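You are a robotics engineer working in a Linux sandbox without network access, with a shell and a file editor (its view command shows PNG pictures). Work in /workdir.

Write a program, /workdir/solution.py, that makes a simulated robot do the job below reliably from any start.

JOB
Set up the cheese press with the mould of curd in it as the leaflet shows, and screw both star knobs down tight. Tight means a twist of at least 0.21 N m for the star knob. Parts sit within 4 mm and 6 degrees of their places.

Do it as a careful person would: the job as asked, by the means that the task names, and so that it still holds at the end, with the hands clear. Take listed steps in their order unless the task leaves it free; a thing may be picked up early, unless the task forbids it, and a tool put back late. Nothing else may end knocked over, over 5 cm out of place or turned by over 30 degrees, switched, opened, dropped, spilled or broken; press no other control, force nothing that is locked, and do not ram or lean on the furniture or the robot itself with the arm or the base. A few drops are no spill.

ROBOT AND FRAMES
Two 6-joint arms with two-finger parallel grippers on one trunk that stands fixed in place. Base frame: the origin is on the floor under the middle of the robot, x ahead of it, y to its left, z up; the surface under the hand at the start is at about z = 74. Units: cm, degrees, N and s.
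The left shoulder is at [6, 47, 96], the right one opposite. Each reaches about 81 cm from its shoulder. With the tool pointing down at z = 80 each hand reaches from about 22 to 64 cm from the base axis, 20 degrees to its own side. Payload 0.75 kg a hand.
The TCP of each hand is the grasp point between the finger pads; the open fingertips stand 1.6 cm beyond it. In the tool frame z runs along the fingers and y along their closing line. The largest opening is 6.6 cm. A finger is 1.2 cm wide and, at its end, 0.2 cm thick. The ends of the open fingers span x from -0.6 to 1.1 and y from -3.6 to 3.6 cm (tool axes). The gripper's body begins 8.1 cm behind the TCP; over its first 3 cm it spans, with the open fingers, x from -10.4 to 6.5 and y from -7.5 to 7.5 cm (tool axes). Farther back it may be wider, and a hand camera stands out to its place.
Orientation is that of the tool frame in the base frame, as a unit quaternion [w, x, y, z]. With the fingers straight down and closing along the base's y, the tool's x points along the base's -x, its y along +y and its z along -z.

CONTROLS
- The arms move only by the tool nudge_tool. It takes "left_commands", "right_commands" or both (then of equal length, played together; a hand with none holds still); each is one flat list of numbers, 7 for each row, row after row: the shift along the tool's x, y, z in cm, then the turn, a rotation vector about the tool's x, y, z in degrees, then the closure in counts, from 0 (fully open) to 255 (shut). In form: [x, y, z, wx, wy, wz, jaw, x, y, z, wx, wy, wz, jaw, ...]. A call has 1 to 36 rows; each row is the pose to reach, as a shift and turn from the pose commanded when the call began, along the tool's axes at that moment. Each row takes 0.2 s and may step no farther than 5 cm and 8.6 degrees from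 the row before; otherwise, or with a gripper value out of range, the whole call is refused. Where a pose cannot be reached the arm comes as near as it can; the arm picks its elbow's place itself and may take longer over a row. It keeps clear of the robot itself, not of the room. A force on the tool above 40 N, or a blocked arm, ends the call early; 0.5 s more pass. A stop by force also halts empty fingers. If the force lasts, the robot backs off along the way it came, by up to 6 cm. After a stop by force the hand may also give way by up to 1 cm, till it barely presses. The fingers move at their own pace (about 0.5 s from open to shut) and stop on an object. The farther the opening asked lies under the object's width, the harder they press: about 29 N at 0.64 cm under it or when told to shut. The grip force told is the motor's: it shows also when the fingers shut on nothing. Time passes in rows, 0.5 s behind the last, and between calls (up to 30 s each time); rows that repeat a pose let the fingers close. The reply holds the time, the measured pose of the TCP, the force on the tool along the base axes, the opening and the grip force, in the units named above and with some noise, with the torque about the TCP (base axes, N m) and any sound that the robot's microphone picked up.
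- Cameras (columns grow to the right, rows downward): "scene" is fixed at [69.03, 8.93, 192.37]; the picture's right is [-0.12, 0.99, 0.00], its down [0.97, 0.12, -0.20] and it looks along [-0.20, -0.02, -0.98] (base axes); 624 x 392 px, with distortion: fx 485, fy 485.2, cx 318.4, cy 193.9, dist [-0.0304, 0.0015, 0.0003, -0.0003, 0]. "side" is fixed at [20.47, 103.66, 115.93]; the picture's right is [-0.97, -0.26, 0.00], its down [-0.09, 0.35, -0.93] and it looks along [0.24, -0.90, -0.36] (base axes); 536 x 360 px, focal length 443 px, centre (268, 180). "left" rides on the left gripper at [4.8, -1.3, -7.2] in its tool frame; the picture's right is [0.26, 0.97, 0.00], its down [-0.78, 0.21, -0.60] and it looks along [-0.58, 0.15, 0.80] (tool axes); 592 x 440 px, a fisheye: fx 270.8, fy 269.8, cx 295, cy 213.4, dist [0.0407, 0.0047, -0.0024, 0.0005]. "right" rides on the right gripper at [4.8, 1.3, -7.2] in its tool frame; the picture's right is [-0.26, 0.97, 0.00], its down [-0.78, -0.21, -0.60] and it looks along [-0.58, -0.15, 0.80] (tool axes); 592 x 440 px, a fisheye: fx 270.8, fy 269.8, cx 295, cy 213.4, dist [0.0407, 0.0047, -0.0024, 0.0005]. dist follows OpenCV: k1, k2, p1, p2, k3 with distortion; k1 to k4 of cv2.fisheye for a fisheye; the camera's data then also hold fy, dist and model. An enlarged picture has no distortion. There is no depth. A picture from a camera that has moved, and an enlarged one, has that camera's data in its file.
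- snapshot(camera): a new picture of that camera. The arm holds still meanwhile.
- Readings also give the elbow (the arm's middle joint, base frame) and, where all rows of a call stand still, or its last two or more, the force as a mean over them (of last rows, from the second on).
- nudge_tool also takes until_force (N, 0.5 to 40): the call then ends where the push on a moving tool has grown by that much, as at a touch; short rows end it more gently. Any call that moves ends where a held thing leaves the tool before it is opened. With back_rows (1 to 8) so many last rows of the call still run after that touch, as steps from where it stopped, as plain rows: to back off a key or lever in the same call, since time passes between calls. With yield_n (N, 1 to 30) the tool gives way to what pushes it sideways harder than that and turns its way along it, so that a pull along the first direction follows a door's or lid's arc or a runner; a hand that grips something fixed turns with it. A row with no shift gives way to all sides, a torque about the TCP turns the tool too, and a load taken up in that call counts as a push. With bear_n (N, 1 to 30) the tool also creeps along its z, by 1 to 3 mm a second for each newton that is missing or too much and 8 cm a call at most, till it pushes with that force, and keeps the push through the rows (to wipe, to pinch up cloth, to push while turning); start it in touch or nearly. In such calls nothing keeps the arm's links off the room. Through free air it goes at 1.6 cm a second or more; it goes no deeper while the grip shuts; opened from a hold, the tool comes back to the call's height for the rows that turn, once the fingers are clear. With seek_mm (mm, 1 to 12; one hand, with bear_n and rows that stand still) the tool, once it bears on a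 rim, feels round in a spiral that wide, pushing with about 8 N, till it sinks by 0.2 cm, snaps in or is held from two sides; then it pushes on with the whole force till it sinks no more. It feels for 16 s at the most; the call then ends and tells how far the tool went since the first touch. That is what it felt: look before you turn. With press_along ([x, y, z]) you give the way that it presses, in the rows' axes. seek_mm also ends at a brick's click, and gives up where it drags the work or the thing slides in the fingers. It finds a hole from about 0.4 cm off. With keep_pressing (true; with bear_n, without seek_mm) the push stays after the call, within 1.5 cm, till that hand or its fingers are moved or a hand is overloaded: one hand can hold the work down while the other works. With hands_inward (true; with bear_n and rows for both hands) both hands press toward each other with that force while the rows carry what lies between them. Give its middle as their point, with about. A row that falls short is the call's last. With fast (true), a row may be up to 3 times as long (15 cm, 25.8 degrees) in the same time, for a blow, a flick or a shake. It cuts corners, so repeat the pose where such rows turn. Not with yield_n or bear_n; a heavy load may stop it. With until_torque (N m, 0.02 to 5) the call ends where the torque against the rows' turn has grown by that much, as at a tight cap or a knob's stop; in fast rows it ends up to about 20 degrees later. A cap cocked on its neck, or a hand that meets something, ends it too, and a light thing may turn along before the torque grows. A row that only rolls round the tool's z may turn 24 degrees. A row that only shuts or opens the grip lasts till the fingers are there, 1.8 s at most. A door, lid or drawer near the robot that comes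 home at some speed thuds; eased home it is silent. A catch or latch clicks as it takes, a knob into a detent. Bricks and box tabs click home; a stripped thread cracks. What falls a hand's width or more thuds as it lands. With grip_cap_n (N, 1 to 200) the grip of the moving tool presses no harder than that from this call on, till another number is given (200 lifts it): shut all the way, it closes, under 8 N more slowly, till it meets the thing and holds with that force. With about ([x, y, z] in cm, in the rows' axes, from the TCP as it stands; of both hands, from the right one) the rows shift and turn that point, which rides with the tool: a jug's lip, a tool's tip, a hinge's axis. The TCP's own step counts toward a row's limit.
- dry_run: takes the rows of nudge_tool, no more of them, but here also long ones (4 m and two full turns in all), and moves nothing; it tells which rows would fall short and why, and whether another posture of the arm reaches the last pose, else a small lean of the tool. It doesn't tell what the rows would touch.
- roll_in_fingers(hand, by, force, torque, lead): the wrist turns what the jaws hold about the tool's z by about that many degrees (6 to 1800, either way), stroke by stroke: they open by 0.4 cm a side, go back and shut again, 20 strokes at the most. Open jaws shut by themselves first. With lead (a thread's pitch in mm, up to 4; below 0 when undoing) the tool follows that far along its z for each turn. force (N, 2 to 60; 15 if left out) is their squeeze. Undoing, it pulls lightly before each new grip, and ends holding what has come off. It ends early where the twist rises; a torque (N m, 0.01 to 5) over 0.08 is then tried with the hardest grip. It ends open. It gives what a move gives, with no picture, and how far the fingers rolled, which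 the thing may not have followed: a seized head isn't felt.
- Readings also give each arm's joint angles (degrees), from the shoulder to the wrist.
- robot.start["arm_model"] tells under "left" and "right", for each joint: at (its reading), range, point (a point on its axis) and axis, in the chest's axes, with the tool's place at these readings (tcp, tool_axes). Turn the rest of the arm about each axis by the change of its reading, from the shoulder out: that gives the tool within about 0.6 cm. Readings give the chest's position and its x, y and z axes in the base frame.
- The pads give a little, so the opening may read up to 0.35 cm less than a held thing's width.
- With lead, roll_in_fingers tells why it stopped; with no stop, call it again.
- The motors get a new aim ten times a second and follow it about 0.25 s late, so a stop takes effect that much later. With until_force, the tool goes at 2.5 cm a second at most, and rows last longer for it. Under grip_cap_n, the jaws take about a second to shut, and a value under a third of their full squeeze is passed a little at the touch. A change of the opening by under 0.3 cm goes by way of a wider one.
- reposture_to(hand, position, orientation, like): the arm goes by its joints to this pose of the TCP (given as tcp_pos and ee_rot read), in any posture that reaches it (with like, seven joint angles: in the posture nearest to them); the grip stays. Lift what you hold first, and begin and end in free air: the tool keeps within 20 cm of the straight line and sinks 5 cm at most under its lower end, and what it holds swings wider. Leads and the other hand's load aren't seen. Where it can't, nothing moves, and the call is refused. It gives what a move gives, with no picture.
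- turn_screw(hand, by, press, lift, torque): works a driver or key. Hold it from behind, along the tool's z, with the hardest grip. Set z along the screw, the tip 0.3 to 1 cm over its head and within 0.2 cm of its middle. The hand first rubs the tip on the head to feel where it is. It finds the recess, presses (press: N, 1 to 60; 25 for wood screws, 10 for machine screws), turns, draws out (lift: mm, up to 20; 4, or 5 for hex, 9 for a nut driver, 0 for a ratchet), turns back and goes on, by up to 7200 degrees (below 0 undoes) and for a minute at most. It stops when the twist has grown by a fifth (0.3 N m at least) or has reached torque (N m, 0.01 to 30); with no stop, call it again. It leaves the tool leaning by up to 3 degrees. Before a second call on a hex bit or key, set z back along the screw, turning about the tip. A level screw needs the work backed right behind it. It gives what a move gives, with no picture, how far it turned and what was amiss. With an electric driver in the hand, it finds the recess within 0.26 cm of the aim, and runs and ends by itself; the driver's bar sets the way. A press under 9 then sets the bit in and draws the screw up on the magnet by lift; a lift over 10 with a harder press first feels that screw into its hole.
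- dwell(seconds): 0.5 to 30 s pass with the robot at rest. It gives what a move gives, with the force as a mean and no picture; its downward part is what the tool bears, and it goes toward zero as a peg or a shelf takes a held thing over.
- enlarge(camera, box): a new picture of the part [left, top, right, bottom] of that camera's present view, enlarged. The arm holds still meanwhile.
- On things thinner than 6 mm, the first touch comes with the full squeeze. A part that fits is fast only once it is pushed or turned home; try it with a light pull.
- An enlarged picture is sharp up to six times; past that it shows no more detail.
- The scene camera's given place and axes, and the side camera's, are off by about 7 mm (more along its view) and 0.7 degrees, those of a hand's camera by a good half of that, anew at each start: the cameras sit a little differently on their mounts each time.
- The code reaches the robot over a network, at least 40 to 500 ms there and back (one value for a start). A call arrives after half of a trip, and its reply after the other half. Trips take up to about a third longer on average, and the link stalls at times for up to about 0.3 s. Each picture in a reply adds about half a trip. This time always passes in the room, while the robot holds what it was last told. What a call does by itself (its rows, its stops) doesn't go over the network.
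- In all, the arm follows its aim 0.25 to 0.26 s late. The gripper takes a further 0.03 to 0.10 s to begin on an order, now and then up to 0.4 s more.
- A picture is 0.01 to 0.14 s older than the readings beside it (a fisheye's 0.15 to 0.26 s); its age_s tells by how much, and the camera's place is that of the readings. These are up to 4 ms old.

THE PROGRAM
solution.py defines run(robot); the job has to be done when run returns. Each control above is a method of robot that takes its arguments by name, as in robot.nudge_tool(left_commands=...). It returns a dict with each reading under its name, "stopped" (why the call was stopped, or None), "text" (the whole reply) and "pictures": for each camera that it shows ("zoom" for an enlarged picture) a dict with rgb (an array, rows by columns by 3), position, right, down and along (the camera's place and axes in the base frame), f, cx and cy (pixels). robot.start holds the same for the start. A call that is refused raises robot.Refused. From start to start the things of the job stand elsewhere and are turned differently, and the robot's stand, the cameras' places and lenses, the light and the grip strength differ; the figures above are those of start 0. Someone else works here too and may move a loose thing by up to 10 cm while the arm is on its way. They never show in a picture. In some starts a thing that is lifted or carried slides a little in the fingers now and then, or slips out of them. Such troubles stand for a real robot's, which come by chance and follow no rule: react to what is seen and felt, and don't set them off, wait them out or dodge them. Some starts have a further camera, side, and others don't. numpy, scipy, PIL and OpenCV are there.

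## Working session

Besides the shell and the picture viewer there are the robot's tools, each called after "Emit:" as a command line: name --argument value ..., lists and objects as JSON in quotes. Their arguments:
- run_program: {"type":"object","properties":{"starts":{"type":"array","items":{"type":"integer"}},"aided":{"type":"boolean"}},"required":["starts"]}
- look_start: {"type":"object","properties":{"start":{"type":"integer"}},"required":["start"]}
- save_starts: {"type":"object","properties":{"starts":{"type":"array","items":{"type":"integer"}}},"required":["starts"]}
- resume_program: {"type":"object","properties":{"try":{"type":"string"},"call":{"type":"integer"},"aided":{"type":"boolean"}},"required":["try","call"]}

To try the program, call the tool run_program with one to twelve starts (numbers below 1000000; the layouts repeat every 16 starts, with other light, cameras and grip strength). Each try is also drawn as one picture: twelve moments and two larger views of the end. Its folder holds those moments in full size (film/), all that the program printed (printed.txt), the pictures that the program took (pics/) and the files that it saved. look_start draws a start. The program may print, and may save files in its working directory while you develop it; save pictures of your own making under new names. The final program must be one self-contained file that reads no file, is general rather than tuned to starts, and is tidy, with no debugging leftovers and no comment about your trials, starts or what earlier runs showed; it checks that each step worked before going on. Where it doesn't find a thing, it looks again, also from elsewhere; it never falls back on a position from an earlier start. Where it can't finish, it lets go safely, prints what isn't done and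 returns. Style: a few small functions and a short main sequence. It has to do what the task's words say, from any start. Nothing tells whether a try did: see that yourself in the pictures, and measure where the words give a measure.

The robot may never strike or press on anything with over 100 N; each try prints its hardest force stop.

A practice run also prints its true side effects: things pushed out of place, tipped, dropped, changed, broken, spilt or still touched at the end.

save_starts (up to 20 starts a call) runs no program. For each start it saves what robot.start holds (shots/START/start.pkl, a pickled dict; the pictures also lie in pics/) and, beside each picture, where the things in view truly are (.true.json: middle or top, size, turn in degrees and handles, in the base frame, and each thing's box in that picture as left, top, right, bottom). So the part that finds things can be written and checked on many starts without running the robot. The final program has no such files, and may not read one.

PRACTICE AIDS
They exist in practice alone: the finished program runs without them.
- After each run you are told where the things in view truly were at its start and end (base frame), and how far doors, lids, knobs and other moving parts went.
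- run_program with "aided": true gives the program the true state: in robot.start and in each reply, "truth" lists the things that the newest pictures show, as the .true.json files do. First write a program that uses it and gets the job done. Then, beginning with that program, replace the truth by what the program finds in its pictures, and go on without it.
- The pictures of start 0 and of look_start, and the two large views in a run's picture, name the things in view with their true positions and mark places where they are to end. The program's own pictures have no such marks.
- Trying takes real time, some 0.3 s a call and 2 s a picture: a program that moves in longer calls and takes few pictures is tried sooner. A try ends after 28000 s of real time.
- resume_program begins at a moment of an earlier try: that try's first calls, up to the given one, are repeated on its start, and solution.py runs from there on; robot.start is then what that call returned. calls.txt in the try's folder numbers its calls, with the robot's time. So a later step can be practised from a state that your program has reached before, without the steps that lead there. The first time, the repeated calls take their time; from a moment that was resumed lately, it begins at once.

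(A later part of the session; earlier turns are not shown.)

Emit:
run_program --starts '[32,33,34,35,36,37,39,40,41,43,46,47]'

```text
start 32: the program ran to its end; ended at 1518 s after 841 calls; force stops 0; side effects: none; picture: runs/022_start32/film.png
truly, at the start (base frame, cm): press base middle [51.7, 9.1, 85.2], turned -95.0 degrees; whey pan middle [39.0, 34.9, 75.2], turned 7.0 degrees; draining grid middle [59.7, 36.3, 76.1], turned -81.0 degrees; cheese mould middle [73.1, -33.5, 77.6], turned -21.0 degrees; follower middle [37.7, -28.2, 76.0], turned -100.0 degrees; pressing block middle [29.5, -9.1, 76.8], turned -40.0 degrees; cross bar middle [42.2, 50.5, 75.0], turned -16.0 degrees; spring middle [39.3, -4.4, 75.6], turned -119.0 degrees; brass washer middle [58.1, -16.8, 76.0], turned -97.0 degrees; spring middle [66.0, 11.5, 75.6], turned -151.0 degrees; brass washer middle [53.1, -16.2, 76.0], turned -97.0 degrees; star knob middle [67.9, -21.1, 75.1], turned 33.0 degrees; star knob middle [37.5, -14.4, 75.1], turned 32.0 degrees; peg board middle [55.6, -17.0, 75.2], turned 173.0 degrees
truly, at the end (base frame, cm): press base middle [51.7, 9.1, 85.2], turned -94.0 degrees; whey pan middle [51.7, 9.0, 78.3], turned -95.0 degrees; draining grid middle [51.7, 9.0, 79.5], turned -96.0 degrees; cheese mould middle [51.6, 9.1, 81.8], turned 60.0 degrees; follower middle [51.7, 9.1, 85.2], turned -11.0 degrees; pressing block middle [51.8, 9.1, 86.8], turned -17.0 degrees; cross bar middle [51.8, 9.2, 90.6], turned 85.0 degrees; spring middle [50.9, -0.8, 93.2], turned -169.0 degrees; brass washer middle [51.0, -0.8, 95.0], turned -74.0 degrees; spring middle [52.5, 19.2, 93.2], turned 174.0 degrees; brass washer middle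 [52.6, 19.1, 95.0], turned -52.0 degrees; star knob middle [50.9, -0.8, 96.4], turned 1.0 degrees; star knob middle [52.5, 19.1, 96.4], turned 13.0 degrees; gingerbread roof middle [37.2, -80.0, 75.4], turned -90.0 degrees; gingerbread ridge middle [46.7, -80.0, 77.1], turned -90.0 degrees; gingerbread wall middle [51.1, -80.0, 78.3], turned -90.0 degrees
The press is set up and both star knobs are tight.

start 33: the program ran to its end; ended at 1527 s after 783 calls; force stops 0; side effects: none; picture: runs/022_start33/film.png
truly, at the start (base frame, cm): press base middle [43.9, -6.5, 85.2], turned 5.0 degrees; whey pan middle [42.1, 17.7, 75.2], turned -119.0 degrees; draining grid middle [64.2, 22.2, 76.1], turned -108.0 degrees; cheese mould middle [31.7, -25.2, 77.6], turned 98.0 degrees; follower middle [20.7, -32.2, 76.0], turned -22.0 degrees; pressing block middle [66.9, -40.4, 76.8], turned -114.0 degrees; cross bar middle [46.2, 39.2, 75.0], turned -17.0 degrees; spring middle [56.2, -49.5, 75.6], turned -106.0 degrees; brass washer middle [58.5, -35.4, 76.0], turned -90.0 degrees; spring middle [34.2, -33.9, 75.6], turned -118.0 degrees; brass washer middle [53.5, -35.4, 76.0], turned -90.0 degrees; star knob middle [44.8, -42.5, 75.1], turned 121.0 degrees; star knob middle [59.1, -39.9, 75.9], turned 89.0 degrees; peg board middle [56.0, -35.9, 75.2], turned 180.0 degrees
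truly, at the end (base frame, cm): press base middle [43.9, -6.5, 85.2], turned 5.0 degrees; whey pan middle [43.8, -6.4, 78.3], turned -175.0 degrees; draining grid middle [43.8, -6.3, 79.6], turned -174.0 degrees; cheese mould middle [43.9, -6.3, 81.8], turned 104.0 degrees; follower middle [44.0, -6.3, 85.2], turned -47.0 degrees; pressing block middle [44.1, -6.3, 86.8], turned -63.0 degrees; cross bar middle [44.0, -6.4, 90.6], turned 5.0 degrees; spring middle [34.0, -7.3, 93.2], turned -64.0 degrees; brass washer middle [53.9, -5.5, 95.0], turned -50.0 degrees; spring middle [53.9, -5.5, 93.2], turned -21.0 degrees; brass washer middle [34.0, -7.4, 95.0], turned -57.0 degrees; star knob middle [33.9, -7.4, 96.4], turned 159.0 degrees; star knob middle [53.8, -5.6, 96.4], turned 177.0 degrees; folded green t-shirt middle [41.2, 80.5, 77.1], turned -89.0 degrees; folded green t-shirt middle [41.5, 80.9, 75.0], turned -91.0 degrees; gingerbread ridge middle [41.7, -95.0, 77.1], turned -90.0 degrees
The press is set up and both star knobs are tight.

start 34: the program ran to its end; ended at 2021 s after 965 calls; force stops 0; side effects: none; picture: runs/022_start34/film.png
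truly, at the start (base frame, cm): press base middle [53.3, -9.3, 85.2], turned -88.0 degrees; whey pan middle [33.1, 15.2, 75.2], turned -100.0 degrees; draining grid middle [56.8, 20.6, 76.1], turned -81.0 degrees; cheese mould middle [35.0, -26.4, 77.6], turned 94.0 degrees; follower middle [42.4, -51.9, 76.0], turned -106.0 degrees; pressing block middle [33.2, -12.7, 76.8], turned -58.0 degrees; cross bar middle [60.7, 35.8, 75.0], turned 166.0 degrees; spring middle [72.5, -40.7, 75.6], turned 22.0 degrees; brass washer middle [64.9, -43.7, 76.0], turned -90.0 degrees; spring middle [24.6, -34.1, 75.6], turned -12.0 degrees; brass washer middle [59.9, -43.7, 76.0], turned -90.0 degrees; star knob middle [46.2, -26.8, 75.1], turned -151.0 degrees; star knob middle [60.7, -32.1, 75.1], turned -152.0 degrees; peg board middle [62.4, -44.2, 75.2], turned 180.0 degrees
truly, at the end (base frame, cm): press base middle [53.3, -9.2, 85.2], turned -88.0 degrees; whey pan middle [53.4, -9.1, 78.3], turned 91.0 degrees; draining grid middle [53.4, -9.2, 79.5], turned -88.0 degrees; cheese mould middle [53.4, -9.1, 81.8], turned 95.0 degrees; follower middle [53.5, -9.0, 85.2], turned -44.0 degrees; pressing block middle [53.5, -9.0, 86.8], turned -72.0 degrees; cross bar middle [53.4, -9.2, 90.6], turned 92.0 degrees; spring middle [53.7, -19.2, 93.2], turned 52.0 degrees; brass washer middle [53.6, -19.2, 95.0], turned -52.0 degrees; spring middle [53.0, 0.8, 93.2], turned 134.0 degrees; brass washer middle [53.1, 0.8, 95.0], turned -24.0 degrees; star knob middle [53.0, 0.8, 96.4], turned 86.0 degrees; star knob middle [53.6, -19.2, 96.4], turned 136.0 degrees; folded green t-shirt middle [46.2, 75.5, 77.1], turned -89.0 degrees; folded green t-shirt middle [46.5, 75.9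, 75.0], turned -91.0 degrees
The press is set up and both star knobs are tight.

start 35: the program ran to its end; ended at 1557 s after 757 calls; force stops 0; side effects: none; picture: runs/022_start35/film.png
truly, at the start (base frame, cm): press base middle [41.0, -11.6, 85.2], turned -168.0 degrees; whey pan middle [38.4, 17.1, 75.2], turned 75.0 degrees; draining grid middle [69.1, 17.0, 76.1], turned -68.0 degrees; cheese mould middle [42.7, -28.7, 77.6], turned -177.0 degrees; follower middle [31.3, -31.2, 76.0], turned 88.0 degrees; pressing block middle [62.4, -56.8, 76.8], turned 2.0 degrees; cross bar middle [51.9, 31.0, 75.0], turned -3.0 degrees; spring middle [60.8, -4.6, 75.6], turned -53.0 degrees; brass washer middle [62.0, -42.0, 76.0], turned -90.0 degrees; spring middle [47.1, -51.4, 75.6], turned 90.0 degrees; brass washer middle [57.0, -42.0, 76.0], turned -90.0 degrees; star knob middle [65.6, -20.5, 75.1], turned -115.0 degrees; star knob middle [58.3, -29.5, 75.1], turned -176.0 degrees; peg board middle [59.5, -42.5, 75.2], turned 180.0 degrees
truly, at the end (base frame, cm): press base middle [41.0, -11.6, 85.2], turned -168.0 degrees; whey pan middle [41.0, -11.6, 78.3], turned -168.0 degrees; draining grid middle [41.2, -11.7, 79.5], turned -168.0 degrees; cheese mould middle [41.1, -11.6, 81.8], turned -149.0 degrees; follower middle [41.0, -11.5, 85.2], turned 99.0 degrees; pressing block middle [41.0, -11.4, 86.8], turned 60.0 degrees; cross bar middle [41.0, -11.5, 90.6], turned 12.0 degrees; spring middle [50.7, -9.5, 93.2], turned -96.0 degrees; brass washer middle [31.2, -13.6, 95.0], turned -47.0 degrees; spring middle [31.2, -13.6, 93.2], turned 140.0 degrees; brass washer middle [50.7, -9.5, 95.0], turned -49.0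 degrees; star knob middle [50.8, -9.5, 96.4], turned -133.0 degrees; star knob middle [31.2, -13.7, 96.4], turned 115.0 degrees; folded green t-shirt middle [46.2, 75.5, 77.1], turned -89.0 degrees; folded green t-shirt middle [46.5, 75.9, 75.0], turned -91.0 degrees
The press is set up and both star knobs are tight.

start 36: the program ran to its end; ended at 1404 s after 811 calls; force stops 0; side effects: none; picture: runs/022_start36/film.png
truly, at the start (base frame, cm): press base middle [40.9, -9.9, 85.2], turned 179.0 degrees; whey pan middle [46.2, 17.3, 75.2], turned 32.0 degrees; draining grid middle [62.4, 12.1, 76.1], turned -93.0 degrees; cheese mould middle [47.8, -25.7, 77.6], turned -9.0 degrees; follower middle [60.3, -58.3, 76.0], turned -31.0 degrees; pressing block middle [62.5, -1.9, 76.8], turned -76.0 degrees; cross bar middle [46.9, 35.4, 75.0], turned 29.0 degrees; spring middle [50.4, -44.5, 75.6], turned 32.0 degrees; brass washer middle [65.6, -34.5, 76.0], turned -91.0 degrees; spring middle [55.6, -24.2, 75.6], turned 51.0 degrees; brass washer middle [60.6, -34.4, 76.0], turned -91.0 degrees; star knob middle [38.5, -33.4, 75.1], turned -118.0 degrees; star knob middle [73.0, -49.3, 75.1], turned 42.0 degrees; peg board middle [63.1, -34.9, 75.2], turned 179.0 degrees
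truly, at the end (base frame, cm): press base middle [40.8, -9.9, 85.2], turned 179.0 degrees; whey pan middle [40.8, -10.0, 78.3], turned -1.0 degrees; draining grid middle [40.9, -10.1, 79.5], turned 179.0 degrees; cheese mould middle [40.8, -10.0, 81.8], turned 4.0 degrees; follower middle [40.9, -9.9, 85.2], turned 23.0 degrees; pressing block middle [41.0, -9.9, 86.8], turned -31.0 degrees; cross bar middle [40.8, -10.0, 90.6], turned -1.0 degrees; spring middle [50.8, -10.2, 93.2], turned 89.0 degrees; brass washer middle [50.8, -10.1, 95.1], turned -53.0 degrees; brass washer middle [30.8, -9.9, 95.0], turned -48.0 degrees; star knob middle [30.8, -9.8, 96.4], turned 168.0 degrees; star knob middle [50.8, -10.0, 96.4], turned 104.0 degrees; folded green t-shirt middle [46.2, 75.5, 77.1], turned -89.0 degrees; folded green t-shirt middle [46.5, 75.9, 75.0], turned -91.0 degrees
The press is set up and both star knobs are tight.

start 37: the program ran to its end; ended at 1439 s after 876 calls; force stops 0; side effects: none; picture: runs/022_start37/film.png
truly, at the start (base frame, cm): press base middle [44.1, -12.1, 85.2], turned 11.0 degrees; whey pan middle [44.2, 9.1, 75.2], turned 40.0 degrees; draining grid middle [61.5, 20.2, 76.1], turned -106.0 degrees; cheese mould middle [47.6, -28.5, 77.6], turned -90.0 degrees; follower middle [40.2, -39.4, 76.0], turned -27.0 degrees; pressing block middle [35.1, -28.6, 76.8], turned -28.0 degrees; cross bar middle [39.7, 30.3, 75.0], turned 137.0 degrees; spring middle [67.1, -24.6, 75.6], turned -26.0 degrees; brass washer middle [57.4, -42.0, 76.0], turned -80.0 degrees; spring middle [70.0, -43.4, 75.6], turned -3.0 degrees; brass washer middle [52.5, -42.9, 76.0], turned -80.0 degrees; star knob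 middle [30.6, -45.5, 75.1], turned 139.0 degrees; star knob middle [70.0, -49.2, 75.1], turned -158.0 degrees; peg board middle [55.0, -42.9, 75.2], turned -170.0 degrees
truly, at the end (base frame, cm): press base middle [43.7, -12.2, 85.2], turned 11.0 degrees; whey pan middle [43.6, -12.2, 78.3], turned 11.0 degrees; draining grid middle [43.8, -12.3, 79.6], turned -169.0 degrees; cheese mould middle [43.6, -12.2, 81.8], turned -63.0 degrees; follower middle [43.7, -12.1, 85.2], turned -3.0 degrees; pressing block middle [43.8, -12.0, 86.8], turned -18.0 degrees; cross bar middle [43.7, -12.1, 90.6], turned 11.0 degrees; spring middle [53.5, -10.3, 93.2], turned -12.0 degrees; spring middle [33.9, -14.0, 93.2], turned 50.0 degrees; brass washer middle [33.9, -14.0, 95.1], turned -43.0 degrees; star knob middle [53.5, -10.3, 96.4], turned 40.0 degrees; star knob middle [33.9, -14.0, 96.5], turned -77.0 degrees; folded green t-shirt middle [46.2, 75.5, 77.1], turned -89.0 degrees; folded green t-shirt middle [46.5, 75.9, 75.0], turned -91.0 degrees
The press is set up and both star knobs are tight.

start 39: the program ran to its end; ended at 1552 s after 883 calls; force stops 0; side effects: none; picture: runs/022_start39/film.png
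truly, at the start (base frame, cm): press base middle [44.3, -4.8, 85.2], turned -145.0 degrees; whey pan middle [54.2, 21.2, 75.2], turned -94.0 degrees; draining grid middle [67.0, 21.4, 76.1], turned -88.0 degrees; cheese mould middle [66.6, -13.9, 77.6], turned 113.0 degrees; follower middle [50.7, -44.0, 76.0], turned 95.0 degrees; pressing block middle [66.1, -2.3, 76.8], turned -5.0 degrees; cross bar middle [49.5, 36.0, 75.0], turned -169.0 degrees; spring middle [46.4, -36.6, 75.6], turned 79.0 degrees; brass washer middle [69.8, -40.3, 76.0], turned -78.0 degrees; spring middle [55.0, -30.2, 75.6], turned -176.0 degrees; brass washer middle [64.9, -41.4, 76.0], turned -78.0 degrees; star knob middle [55.3, -24.6, 75.1], turned -155.0 degrees; star knob middle [64.6, -28.2, 75.1], turned 77.0 degrees
truly, at the end (base frame, cm): press base middle [44.4, -4.8, 85.2], turned -145.0 degrees; whey pan middle [44.4, -4.9, 78.3], turned -145.0 degrees; draining grid middle [44.5, -4.9, 79.5], turned -145.0 degrees; cheese mould middle [44.4, -4.9, 81.8], turned 150.0 degrees; follower middle [44.5, -4.9, 85.2], turned 145.0 degrees; pressing block middle [44.5, -4.8, 86.8], turned 59.0 degrees; cross bar middle [44.5, -4.9, 90.6], turned -145.0 degrees; spring middle [52.6, 0.9, 93.2], turned 40.0 degrees; brass washer middle [52.6, 0.9, 95.0], turned -64.0 degrees; spring middle [36.3, -10.7, 93.2], turned -149.0 degrees; brass washer middle [36.2, -10.7, 95.0], turned -35.0 degrees; star knob middle [52.5, 0.9, 96.4], turned -152.0 degrees; star knob middle [36.2, -10.6, 96.4], turned 14.0 degrees; folded green t-shirt middle [51.2, 80.5, 77.1], turned -89.0 degrees; folded green t-shirt middle [51.5, 80.9, 75.0], turned -91.0 degrees; gingerbread roof middle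 [42.2, -95.0, 75.4], turned -90.0 degrees
The press is set up and both star knobs are tight.

start 40: the program ran to its end; ended at 1546 s after 795 calls; force stops 0; side effects: none; picture: runs/022_start40/film.png
truly, at the start (base frame, cm): press base middle [44.8, -3.4, 85.2], turned 89.0 degrees; whey pan middle [49.8, 20.5, 75.2], turned -113.0 degrees; draining grid middle [66.3, 15.1, 76.1], turned -99.0 degrees; cheese mould middle [51.6, -27.6, 77.6], turned -53.0 degrees; follower middle [41.7, -50.9, 76.0], turned 147.0 degrees; pressing block middle [67.9, -21.7, 76.8], turned 96.0 degrees; cross bar middle [63.6, 42.6, 75.0], turned 44.0 degrees; spring middle [60.7, -17.4, 75.6], turned 150.0 degrees; brass washer middle [67.3, -40.3, 76.0], turned -90.0 degrees; spring middle [60.4, -53.3, 75.6], turned -151.0 degrees; brass washer middle [62.3, -40.3, 76.0], turned -90.0 degrees; star knob middle [61.4, -22.9, 75.1], turned 179.0 degrees; star knob middle [41.9, -27.0, 75.1], turned 35.0 degrees; peg board middle [64.8, -40.8, 75.2], turned -180.0 degrees
truly, at the end (base frame, cm): press base middle [44.8, -3.4, 85.2], turned 89.0 degrees; whey pan middle [44.9, -3.5, 78.3], turned -91.0 degrees; draining grid middle [44.9, -3.4, 79.5], turned -92.0 degrees; cheese mould middle [45.0, -3.3, 81.8], turned -21.0 degrees; follower middle [45.0, -3.3, 85.2], turned -154.0 degrees; pressing block middle [45.0, -3.3, 86.8], turned 140.0 degrees; cross bar middle [44.9, -3.5, 90.6], turned -91.0 degrees; spring middle [45.1, 6.5, 93.2], turned 149.0 degrees; brass washer middle [45.1, 6.5, 95.1], turned -78.0 degrees; spring middle [44.7, -13.5, 93.1], turned -99.0 degrees; brass washer middle [44.7, -13.5, 95.0], turned -70.0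 degrees; star knob middle [44.6, -13.4, 96.4], turned 48.0 degrees; star knob middle [45.0, 6.6, 96.5], turned -39.0 degrees; folded green t-shirt middle [51.2, 80.5, 77.1], turned -89.0 degrees; folded green t-shirt middle [51.5, 80.9, 75.0], turned -91.0 degrees; gingerbread roof middle [42.2, -95.0, 75.4], turned -90.0 degrees
The press is set up and both star knobs are tight.

start 41: the program ran to its end; ended at 1801 s after 953 calls; force stops 0; side effects: none; picture: runs/022_start41/film.png
truly, at the start (base frame, cm): press base middle [40.7, 2.4, 85.2], turned 81.0 degrees; whey pan middle [61.3, 24.0, 75.2], turned -91.0 degrees; draining grid middle [63.4, -1.1, 76.1], turned -124.0 degrees; cheese mould middle [45.0, -19.1, 77.6], turned 26.0 degrees; follower middle [48.8, -32.1, 76.0], turned -125.0 degrees; pressing block middle [66.8, -15.8, 76.8], turned 172.0 degrees; cross bar middle [54.7, 48.2, 75.0], turned 166.0 degrees; spring middle [39.1, -28.8, 75.6], turned -167.0 degrees; brass washer middle [67.0, -32.0, 76.0], turned -90.0 degrees; spring middle [65.8, -45.1, 75.6], turned 77.0 degrees; brass washer middle [62.0, -32.0, 76.0], turned -90.0 degrees; star knob middle [73.8, -24.3, 75.1], turned -166.0 degrees; star knob middle [66.8, -23.6, 75.1], turned 67.0 degrees; peg board middle [64.5, -32.5, 75.2], turned 180.0 degrees
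truly, at the end (base frame, cm): press base middle [40.7, 2.4, 85.2], turned 81.0 degrees; whey pan middle [40.6, 2.3, 78.3], turned -100.0 degrees; draining grid middle [40.6, 2.4, 79.5], turned -99.0 degrees; cheese mould middle [40.7, 2.5, 81.8], turned 46.0 degrees; follower middle [40.7, 2.4, 85.2], turned -88.0 degrees; pressing block middle [40.8, 2.4, 86.8], turned 162.0 degrees; cross bar middle [40.7, 2.3, 90.6], turned 80.0 degrees; spring middle [42.3, 12.2, 93.1], turned -118.0 degrees; brass washer middle [39.0, -7.4, 95.1], turned -65.0 degrees; spring middle [39.0, -7.5, 93.2], turned 131.0 degrees; brass washer middle [42.3, 12.3, 95.0], turned -4.0 degrees; star knob middle [42.4, 12.2, 96.4], turned 5.0 degrees; star knob middle [39.1, -7.5, 96.5], turned 143.0 degrees; folded green t-shirt middle [51.2, 85.5, 77.1], turned -89.0 degrees; gingerbread roof middle [42.2, -90.0, 75.4], turned -90.0 degrees; folded green t-shirt middle [51.5, 85.9, 75.0], turned -91.0 degrees
The press is set up and both star knobs are tight.

start 43: the program ran to its end; ended at 1451 s after 808 calls; force stops 0; side effects: none; picture: runs/022_start43/film.png
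truly, at the start (base frame, cm): press base middle [42.1, 7.7, 85.2], turned -21.0 degrees; whey pan middle [36.9, 35.6, 75.2], turned 29.0 degrees; draining grid middle [59.2, 34.9, 76.1], turned -82.0 degrees; cheese mould middle [29.6, -12.5, 77.6], turned 73.0 degrees; follower middle [28.3, -27.5, 76.0], turned -144.0 degrees; pressing block middle [66.7, -14.3, 76.8], turned -64.0 degrees; cross bar middle [48.0, 56.5, 75.0], turned -7.0 degrees; spring middle [70.1, -24.0, 75.6], turned -45.0 degrees; brass washer middle [56.5, -21.2, 76.0], turned -78.0 degrees; spring middle [40.5, -15.6, 75.6], turned 29.0 degrees; brass washer middle [51.6, -22.2, 76.0], turned -78.0 degrees; star knob middle [45.6, -8.5, 75.1], turned 107.0 degrees; star knob middle [44.8, -38.2, 75.1], turned 137.0 degrees; peg board middle [54.1, -22.2, 75.2], turned -168.0 degrees
truly, at the end (base frame, cm): press base middle [42.1, 7.7, 85.2], turned -21.0 degrees; whey pan middle [42.2, 7.7, 78.3], turned -21.0 degrees; draining grid middle [42.2, 7.6, 79.5], turned 159.0 degrees; cheese mould middle [42.0, 7.6, 81.8], turned 80.0 degrees; follower middle [41.9, 7.7, 85.2], turned -45.0 degrees; pressing block middle [41.9, 7.7, 86.8], turned -40.0 degrees; cross bar middle [42.1, 7.8, 90.6], turned -21.0 degrees; spring middle [51.3, 4.1, 93.2], turned -54.0 degrees; brass washer middle [32.8, 11.4, 95.0], turned -57.0 degrees; spring middle [32.8, 11.4, 93.2], turned -13.0 degrees; brass washer middle [51.4, 4.1, 95.0], turned 15.0 degrees; star knob middle [51.4, 4.1, 96.4], turned 27.0 degrees; star knob middle [32.8, 11.3, 96.4], turned 101.0 degrees; gingerbread ridge middle [41.7, -80.0, 77.1], turned -90.0 degrees; gingerbread wall middle [46.1, -80.0, 78.3], turned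 -90.0 degrees; gingerbread roof middle [32.2, -80.0, 75.4], turned -90.0 degrees
The press is set up and both star knobs are tight.

start 46: the program ran to its end; ended at 1851 s after 984 calls; force stops 0; side effects: none; picture: runs/022_start46/film.png
truly, at the start (base frame, cm): press base middle [53.6, 5.3, 85.2], turned -86.0 degrees; whey pan middle [34.8, 19.2, 75.2], turned -71.0 degrees; draining grid middle [52.0, 29.8, 76.1], turned -91.0 degrees; cheese mould middle [32.7, -1.8, 77.6], turned 137.0 degrees; follower middle [29.8, -19.4, 76.0], turned 131.0 degrees; pressing block middle [56.4, -13.0, 76.8], turned 82.0 degrees; cross bar middle [61.0, 44.4, 75.0], turned 10.0 degrees; spring middle [47.0, -23.6, 75.6], turned -114.0 degrees; brass washer middle [57.7, -26.1, 76.0], turned -93.0 degrees; spring middle [64.6, -31.6, 75.6], turned -4.0 degrees; brass washer middle [52.7, -25.9, 76.0], turned -93.0 degrees; star knob middle [72.0, -20.3, 75.1], turned -130.0 degrees; star knob middle [47.5, -45.9, 75.1], turned -139.0 degrees; peg board middle [55.1, -26.5, 75.2], turned 177.0 degrees
truly, at the end (base frame, cm): press base middle [53.6, 5.3, 85.2], turned -86.0 degrees; whey pan middle [53.7, 5.2, 78.3], turned -86.0 degrees; draining grid middle [53.6, 5.2, 79.5], turned -86.0 degrees; cheese mould middle [53.6, 5.3, 81.8], turned 156.0 degrees; follower middle [53.6, 5.3, 85.2], turned -135.0 degrees; pressing block middle [53.5, 5.3, 86.8], turned 39.0 degrees; cross bar middle [53.7, 5.2, 90.6], turned -85.0 degrees; spring middle [52.9, 15.2, 93.2], turned -50.0 degrees; brass washer middle [54.4, -4.7, 95.0], turned -48.0 degrees; spring middle [54.4, -4.7, 93.2], turned 55.0 degrees; brass washer middle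 [52.8, 15.2, 95.0], turned -38.0 degrees; star knob middle [52.9, 15.3, 96.4], turned 125.0 degrees; star knob middle [54.4, -4.7, 96.4], turned 1.0 degrees; gingerbread ridge middle [41.7, -85.0, 77.1], turned -90.0 degrees; gingerbread roof middle [32.2, -85.0, 75.4], turned -90.0 degrees; gingerbread wall middle [46.1, -85.0, 78.3], turned -90.0 degrees
The press is set up and both star knobs are tight.

start 47: the program ran to its end; ended at 1560 s after 964 calls; force stops 0; side effects: none; picture: runs/022_start47/film.png
truly, at the start (base frame, cm): press base middle [44.3, 13.4, 85.2], turned 1.0 degrees; whey pan middle [38.2, 32.8, 75.2], turned 120.0 degrees; draining grid middle [70.1, 34.1, 76.1], turned -18.0 degrees; cheese mould middle [34.9, -5.7, 77.6], turned 48.0 degrees; follower middle [43.2, -30.0, 76.0], turned -98.0 degrees; pressing block middle [59.7, -1.3, 76.8], turned 101.0 degrees; cross bar middle [54.1, 48.5, 75.0], turned -6.0 degrees; spring middle [60.5, -34.5, 75.6], turned -164.0 degrees; brass washer middle [62.0, -22.0, 76.0], turned -90.0 degrees; spring middle [73.2, -28.9, 75.6], turned -45.0 degrees; brass washer middle [57.0, -22.0, 76.0], turned -90.0 degrees; star knob middle [47.4, -13.6, 75.1], turned -16.0 degrees; star knob middle [69.2, -21.5, 75.1], turned -17.0 degrees; gingerbread roof middle [37.2, -80.0, 75.4], turned -90.0 degrees; gingerbread ridge middle [46.7, -80.0, 77.1], turned -90.0 degrees; gingerbread wall middle [51.1, -80.0, 78.3], turned -90.0 degrees
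truly, at the end (base frame, cm): press base middle [44.4, 13.5, 85.2], turned 1.0 degrees; whey pan middle [44.3, 13.6, 78.3], turned -178.0 degrees; draining grid middle [44.4, 13.5, 79.5], turned -178.0 degrees; cheese mould middle [44.4, 13.5, 81.8], turned 61.0 degrees; follower middle [44.3, 13.5, 85.2], turned -142.0 degrees; pressing block middle [44.3, 13.5, 86.8], turned 118.0 degrees; cross bar middle [44.3, 13.6, 90.6], turned 1.0 degrees; spring middle [34.4, 13.3, 93.2], turned -169.0 degrees; brass washer middle [54.5, 13.8, 95.0], turned -41.0 degrees; spring middle [54.4, 13.7, 93.2], turned 80.0 degrees; brass washer middle [34.4, 13.3, 95.0], turned -87.0 degrees; star knob middle [34.4, 13.3, 96.4], turned -43.0 degrees; star knob middle [54.4, 13.8, 96.4], turned 37.0 degrees; gingerbread roof middle [37.2, -80.0, 75.4], turned -90.0 degrees; gingerbread ridge middle [46.7, -80.0, 77.1], turned -90.0 degrees; gingerbread wall middle [51.1, -80.0, 78.3], turned -90.0 degrees
The press is set up and both star knobs are tight.
```

```bash
cd /workdir && mkdir -p data/src_022 && cp src/*.py data/src_022/ && cp solution.py data/src_022/solution_dev.py && ls runs/022_start36 | head -40 && for s in 32 33 34 35 36 37 39 40 41 43 46 47; do echo "== $s"; grep -E "TROUBLE|STOPPED|TEXT|cpu|locate failed" runs/022_start$s/log.txt | cut -c1-150 | awk '{k=$2" "$3" "$4; c[k]++; if(c[k]<=3) print}' ; done
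```

```text
calls.txt
film
film.png
log.pkl
log.txt
map.npy
pics
printed.txt
solution.py
state101.pkl
state136.pkl
state176.pkl
state218.pkl
state278.pkl
state321.pkl
state33.pkl
state362.pkl
state395.pkl
state436.pkl
state465.pkl
state499.pkl
state67.pkl
== 32
 62 TROUBLE the draining grid is not seen where it should be
771 STOPPED nudge_tool stopped in row 15 (right hand): the torque grew by the amount asked; the commanded pose is now the measured one
791 STOPPED nudge_tool stopped in row 12 (left hand): the torque grew by the amount asked; the commanded pose is now the measured one
809 STOPPED nudge_tool stopped in row 3 (right hand): the torque grew by the amount asked; the commanded pose is now the measured one
841 cpu 109.42 sim 1517.6
== 33
693 STOPPED nudge_tool stopped in row 18 (right hand): the torque grew by the amount asked; the commanded pose is now the measured one
727 STOPPED nudge_tool stopped in row 3 (right hand): the torque grew by the amount asked; the commanded pose is now the measured one
740 STOPPED nudge_tool stopped in row 3 (right hand): the torque grew by the amount asked; the commanded pose is now the measured one
783 cpu 71.97 sim 1527.0
== 34
 41 TROUBLE the whey pan is not in the fingers
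428 STOPPED nudge_tool stopped in row 4 (right hand): the held thing left the tool; the commanded pose is now the measured one
431 TROUBLE the washer is not in the fingers
871 STOPPED nudge_tool stopped in row 4 (right hand): the torque grew by the amount asked; the commanded pose is now the measured one
915 STOPPED nudge_tool stopped in row 3 (left hand): the torque grew by the amount asked; the commanded pose is now the measured one
965 cpu 95.77 sim 2020.5
== 35
701 STOPPED nudge_tool stopped in row 4 (right hand): the torque grew by the amount asked; the commanded pose is now the measured one
715 STOPPED nudge_tool stopped in row 31 (right hand): the torque grew by the amount asked; the commanded pose is now the measured one
733 STOPPED nudge_tool stopped in row 6 (right hand): the torque grew by the amount asked; the commanded pose is now the measured one
757 cpu 84.84 sim 1557.0
== 36
730 STOPPED nudge_tool stopped in row 21 (right hand): the torque grew by the amount asked; the commanded pose is now the measured one
761 STOPPED nudge_tool stopped in row 3 (right hand): the torque grew by the amount asked; the commanded pose is now the measured one
775 STOPPED nudge_tool stopped in row 3 (right hand): the torque grew by the amount asked; the commanded pose is now the measured one
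811 cpu 73.07 sim 1403.8
== 37
 99 TROUBLE the draining grid is not seen where it should be
730 TROUBLE the star knob is not seen where it should be
793 STOPPED nudge_tool stopped in row 36 (right hand): the torque grew by the amount asked; the commanded pose is now the measured one
818 STOPPED nudge_tool stopped in row 4 (right hand): the torque grew by the amount asked; the commanded pose is now the measured one
833 STOPPED nudge_tool stopped in row 6 (right hand): the torque grew by the amount asked; the commanded pose is now the measured one
876 cpu 89.11 sim 1438.6
== 39
349 TROUBLE the spring is not seen where it should be
790 STOPPED nudge_tool stopped in row 21 (right hand): the torque grew by the amount asked; the commanded pose is now the measured one
832 STOPPED nudge_tool stopped in row 3 (left hand): the torque grew by the amount asked; the commanded pose is now the measured one
854 STOPPED nudge_tool stopped in row 6 (right hand): the torque grew by the amount asked; the commanded pose is now the measured one
883 cpu 138.32 sim 1552.3
== 40
371 TROUBLE the star knob is not seen where it should be
682 STOPPED nudge_tool stopped in row 9 (right hand): the torque grew by the amount asked; the commanded pose is now the measured one
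703 STOPPED nudge_tool stopped in row 18 (right hand): the torque grew by the amount asked; the commanded pose is now the measured one
734 STOPPED nudge_tool stopped in row 3 (left hand): the torque grew by the amount asked; the commanded pose is now the measured one
795 cpu 75.65 sim 1546.2
== 41
569 TEXT right hand out of reach, approached as far as the arm can: row 2 (row 2: the arm would meet the robot's body; short by 0.6 cm and 0.0 degrees
680 STOPPED nudge_tool stopped in row 4 (right hand): the torque grew by the amount asked; the commanded pose is now the measured one
731 STOPPED nudge_tool stopped in row 10 (right hand): the torque grew by the amount asked; the commanded pose is now the measured one
774 STOPPED nudge_tool stopped in row 20 (left hand): the torque grew by the amount asked; the commanded pose is now the measured one
953 cpu 94.81 sim 1800.8
== 43
525 STOPPED nudge_tool stopped in row 19 (left hand): the torque grew by the amount asked; the commanded pose is now the measured one
734 STOPPED nudge_tool stopped in row 20 (left hand): the torque grew by the amount asked; the commanded pose is now the measured one
766 STOPPED nudge_tool stopped in row 3 (left hand): the torque grew by the amount asked; the commanded pose is now the measured one
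808 cpu 80.33 sim 1450.8
== 46
 84   locate failed False
 84   locate failed True
 87   locate failed False
 87   locate failed True
100   locate failed False
100   locate failed True
167 TROUBLE the pressing block is not in the fingers
905 STOPPED nudge_tool stopped in row 3 (right hand): the torque grew by the amount asked; the commanded pose is now the measured one
930 STOPPED nudge_tool stopped in row 4 (left hand): the torque grew by the amount asked; the commanded pose is now the measured one
959 STOPPED nudge_tool stopped in row 3 (right hand): the torque grew by the amount asked; the commanded pose is now the measured one
984 cpu 105.57 sim 1851.0
== 47
486 TROUBLE the star knob is not seen where it should be
836 STOPPED nudge_tool stopped in row 4 (left hand): the torque grew by the amount asked; the commanded pose is now the measured one
886 STOPPED nudge_tool stopped in row 3 (left hand): the torque grew by the amount asked; the commanded pose is now the measured one
906 STOPPED nudge_tool stopped in row 27 (left hand): the torque grew by the amount asked; the commanded pose is now the measured one
964 cpu 97.29 sim 1560.1
```

View /workdir/runs/022_start36/film.png

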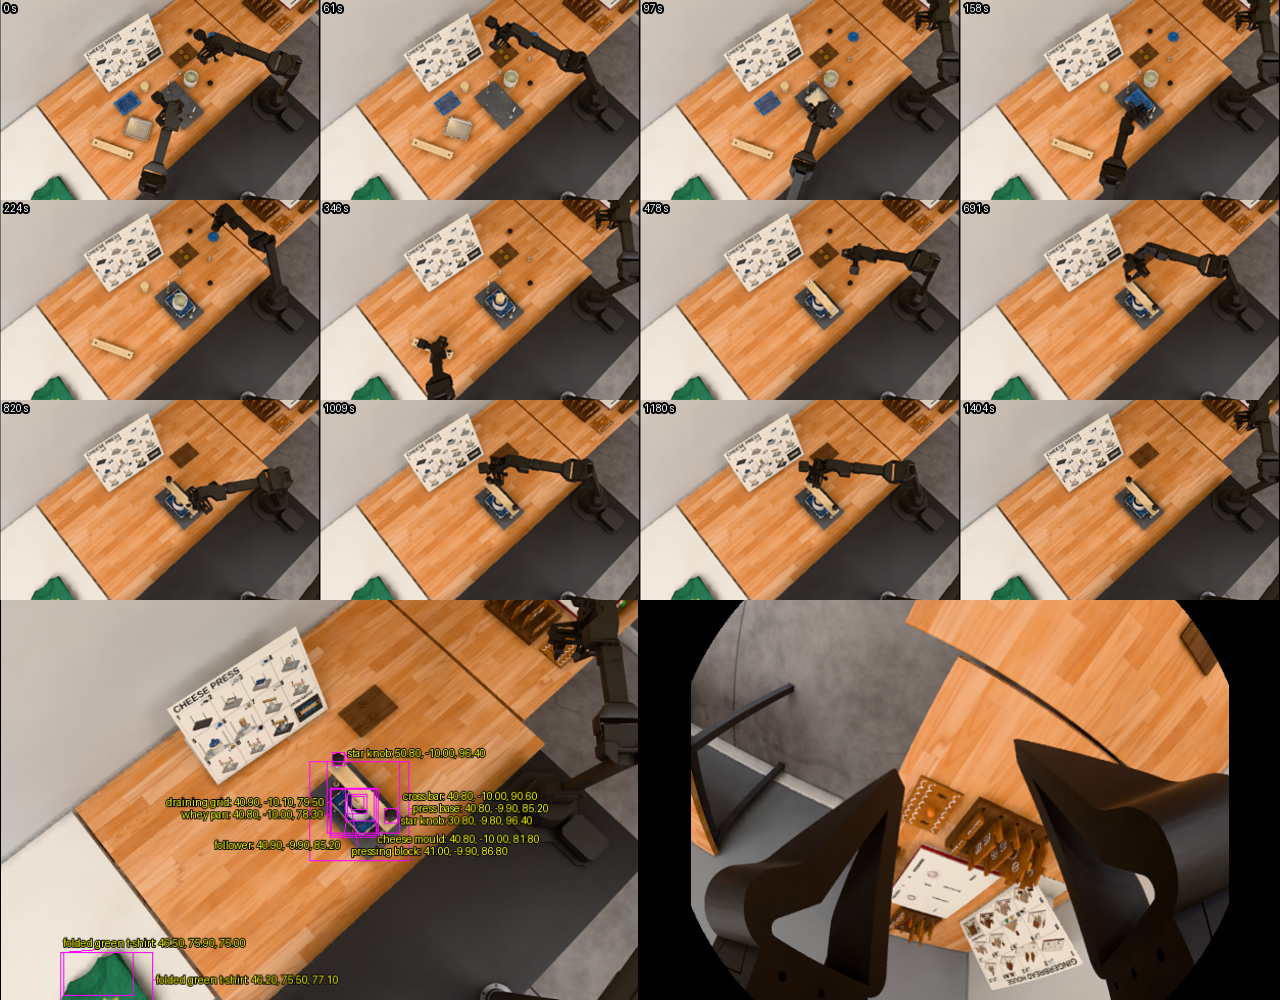

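```bash
cd /workdir && cat dev/show.sh dev/mont.py dev/fits.py; ls runs/022_start36/pics | tail -12; ls runs/022_start37/pics | tail -12
```

```text
#!/bin/bash
# show.sh [run folder] [extra grep -v patterns]
d=${1:-$(ls -d /workdir/runs/* | tail -1)}; shift
grep -v -e 'calib miss' -e 'fit base' "$@" $d/log.txt | sed 's/  */ /g; s/ sd \[.*//; s/\[ /[/g; s/ \]/]/g' | cut -c1-170
import cv2, numpy as np, sys, glob
def mont(ims,cols,w=420,h=None,out='/tmp/a.png',labels=None):
    h=h or w; T=[]
    for k,im in enumerate(ims):
        if isinstance(im,str): im=cv2.imread(im)
        s=min(w/im.shape[1],h/im.shape[0]); im=cv2.resize(im,None,fx=s,fy=s,interpolation=cv2.INTER_AREA if s<1 else cv2.INTER_CUBIC)
        o=np.zeros((h,w,3),np.uint8); o[:im.shape[0],:im.shape[1]]=im[:h,:w]
        if labels: cv2.putText(o,str(labels[k]),(4,16),0,.55,(0,255,0),2)
        T.append(o)
    while len(T)%cols: T.append(np.zeros((h,w,3),np.uint8))
    cv2.imwrite(out,np.vstack([np.hstack(T[i:i+cols]) for i in range(0,len(T),cols)]))
if __name__=='__main__':
    d=sys.argv[1]; cols=int(sys.argv[2]); w,h=map(int,sys.argv[3].split('x')); ns=sys.argv[4:]
    fs=[sorted(glob.glob(f'/workdir/{d if "/" in d else "runs/"+d}/pics/{int(n):03d}_*.png'))[0] for n in ns]
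    mont(fs,cols,w,h,labels=ns)
"""fits.py RUN name [first last]: overlays of the logged fits"""
from tools import *
def picmap(folder,LOG):
    num=lambda f:int(f.split('/')[-1].split('_')[0])
    pics=sorted(glob.glob(f'/workdir/runs/{folder}/pics/*.png'),key=num)
    last=int(open(f'/workdir/runs/{folder}/log.txt').read().splitlines()[-1].split()[0]); off=last-len(LOG)+1
    calls=[i+off for i,(n,k,r) in enumerate(LOG) if n in('snapshot','enlarge')]
    return dict(zip(calls[::-1],pics[::-1]))
def overlays(folder,name,lo=0,hi=9999,size=330,both=True):
    LOG,FITS=pickle.load(open(f'/workdir/runs/{folder}/log.pkl','rb')); ims=[];labs=[]
    P=picmap(folder,LOG)
    for c,n,T0,T1,vs in FITS:
        if n==name and lo<=c<=hi:
            f=P[max(k for k in P if k<=c)]; v=load(f); v.pose=vs[0]
            ims.append(overlay(v,[(KINDS[n].shape,T0,(0,255,0))]*both+[(KINDS[n].shape,T1)],size=size)); labs.append(c)
    return ims,labs
if __name__=='__main__':
    ims,labs=overlays(sys.argv[1],sys.argv[2],*map(int,sys.argv[3:5])); mont(ims,min(len(ims),5),330,330,labels=labs)
798_right.json
798_right.png
799_zoom.json
799_zoom.png
830_right.json
830_right.png
831_zoom.json
831_zoom.png
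849_right.json
849_right.png
850_zoom.json
850_zoom.png
890_right.json
890_right.png
891_zoom.json
891_zoom.png
905_right.json
905_right.png
906_zoom.json
906_zoom.png
925_right.json
925_right.png
926_zoom.json
926_zoom.png
```

```bash
cd /workdir && for s in 32 33 34 35 36 37 39 40 41 43 46 47; do echo "== $s: $(grep -c PLAN runs/022_start$s/log.txt) plans; LOWER fails per put: $(awk '/LOWER False/{n++} /PUT/{printf "%d ", n; n=0}' runs/022_start$s/log.txt); pulls $(grep -c PULL runs/022_start$s/log.txt); strokes $(grep -c STROKE runs/022_start$s/log.txt)"; grep PRESS runs/022_start$s/log.txt | awk '{printf "%s/%s%s ", $3,$4,($5=="True"?"":"!!")} END{print ""}'; done
```

```text
== 32: 15 plans; LOWER fails per put: 0 0 0 0 0 0 0 0 1 0 0 0 0 0 ; pulls 2; strokes 59
0.67/301 0.7/496 0.65/348 0.67/365 0.73/275 0.67/382 0.73/447 0.74/365 0.76/353 0.78/309 0.77/321 0.78/322 0.55/308 
== 33: 13 plans; LOWER fails per put: 0 0 0 0 0 0 0 0 1 0 0 0 0 ; pulls 2; strokes 54
0.77/316 0.84/391 0.77/484 0.75/382 0.75/443 0.76/416 0.64/384 0.77/377 0.66/374 0.75/368 0.68/360 0.76/366 
== 34: 17 plans; LOWER fails per put: 0 0 0 0 0 0 0 0 0 1 0 0 0 0 0 ; pulls 2; strokes 78
0.78/551 0.78/302 0.75/362 0.78/373 0.8/363 0.77/432 0.79/474 0.77/392 0.66/351 0.79/367 0.77/371 0.59/328 0.79/362 0.79/349 
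== 35: 14 plans; LOWER fails per put: 0 0 0 0 0 0 0 0 0 0 0 0 0 0 ; pulls 2; strokes 52
0.84/331 0.92/210 0.79/315 0.83/308 0.83/282 0.64/248 0.53/276 0.63/254 0.58/257 0.67/254 0.58/258 0.87/250 
== 36: 13 plans; LOWER fails per put: 0 0 0 0 0 0 0 0 0 0 0 0 0 ; pulls 2; strokes 53
0.76/330 0.75/416 0.7/505 0.72/457 0.74/521 0.71/435 0.69/409 0.75/398 0.69/390 0.74/390 0.74/382 0.76/385 
== 37: 15 plans; LOWER fails per put: 0 0 0 0 0 0 0 4 0 2 0 0 0 0 ; pulls 2; strokes 54
0.76/496 0.78/539 0.82/401 0.78/489 0.79/442 0.78/445 0.75/440 0.71/418 0.75/422 0.72/399 0.75/391 0.74/381 0.75/389 0.75/374!! 
== 39: 15 plans; LOWER fails per put: 0 0 0 0 0 0 0 1 0 0 0 1 0 0 ; pulls 2; strokes 52
0.87/480 0.82/362 0.89/394 0.63/364 0.65/285 0.85/393 0.63/424 0.66/339 0.87/371 0.61/345 0.65/339 0.71/329 0.68/337 0.52/329 
== 40: 13 plans; LOWER fails per put: 0 0 0 0 1 0 0 0 0 0 0 0 ; pulls 2; strokes 54
0.73/312 0.78/348 0.77/282 0.65/335 0.74/355 0.7/327 0.77/369 0.46/324 0.69/348 0.52/276 0.75/350 0.75/339 0.71/327 
== 41: 15 plans; LOWER fails per put: 0 0 0 0 0 0 0 0 0 0 1 10 0 0 0 ; pulls 2; strokes 33
0.7/347 0.76/325 0.73/281 0.74/300 0.7/312 0.67/306 0.72/293 0.72/287 0.7/283 0.58/244 0.73/273 0.67/266 
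== 43: 14 plans; LOWER fails per put: 0 0 0 0 0 0 0 0 0 0 0 0 0 0 ; pulls 2; strokes 55
0.71/323 0.82/415 0.79/381 0.81/359 0.77/367 0.6/313 0.78/305 0.68/290 0.79/264 0.68/259 0.53/259 0.55/259 
== 46: 16 plans; LOWER fails per put: 0 0 0 0 0 0 1 0 0 1 0 0 0 0 0 ; pulls 2; strokes 78
0.75/193 0.76/190 0.77/181 0.77/192 0.77/250 0.77/189 0.65/190 0.69/196 0.73/195 0.76/176 0.72/191 0.75/190 0.68/192 
== 47: 18 plans; LOWER fails per put: 0 0 0 0 0 0 0 0 0 0 0 0 0 0 0 0 0 ; pulls 2; strokes 55
0.78/498 0.81/510 0.79/503 0.8/425 0.79/404 0.79/425 0.59/389 0.8/406 0.66/335 0.8/396 0.82/404 0.79/389 0.76/386 
```

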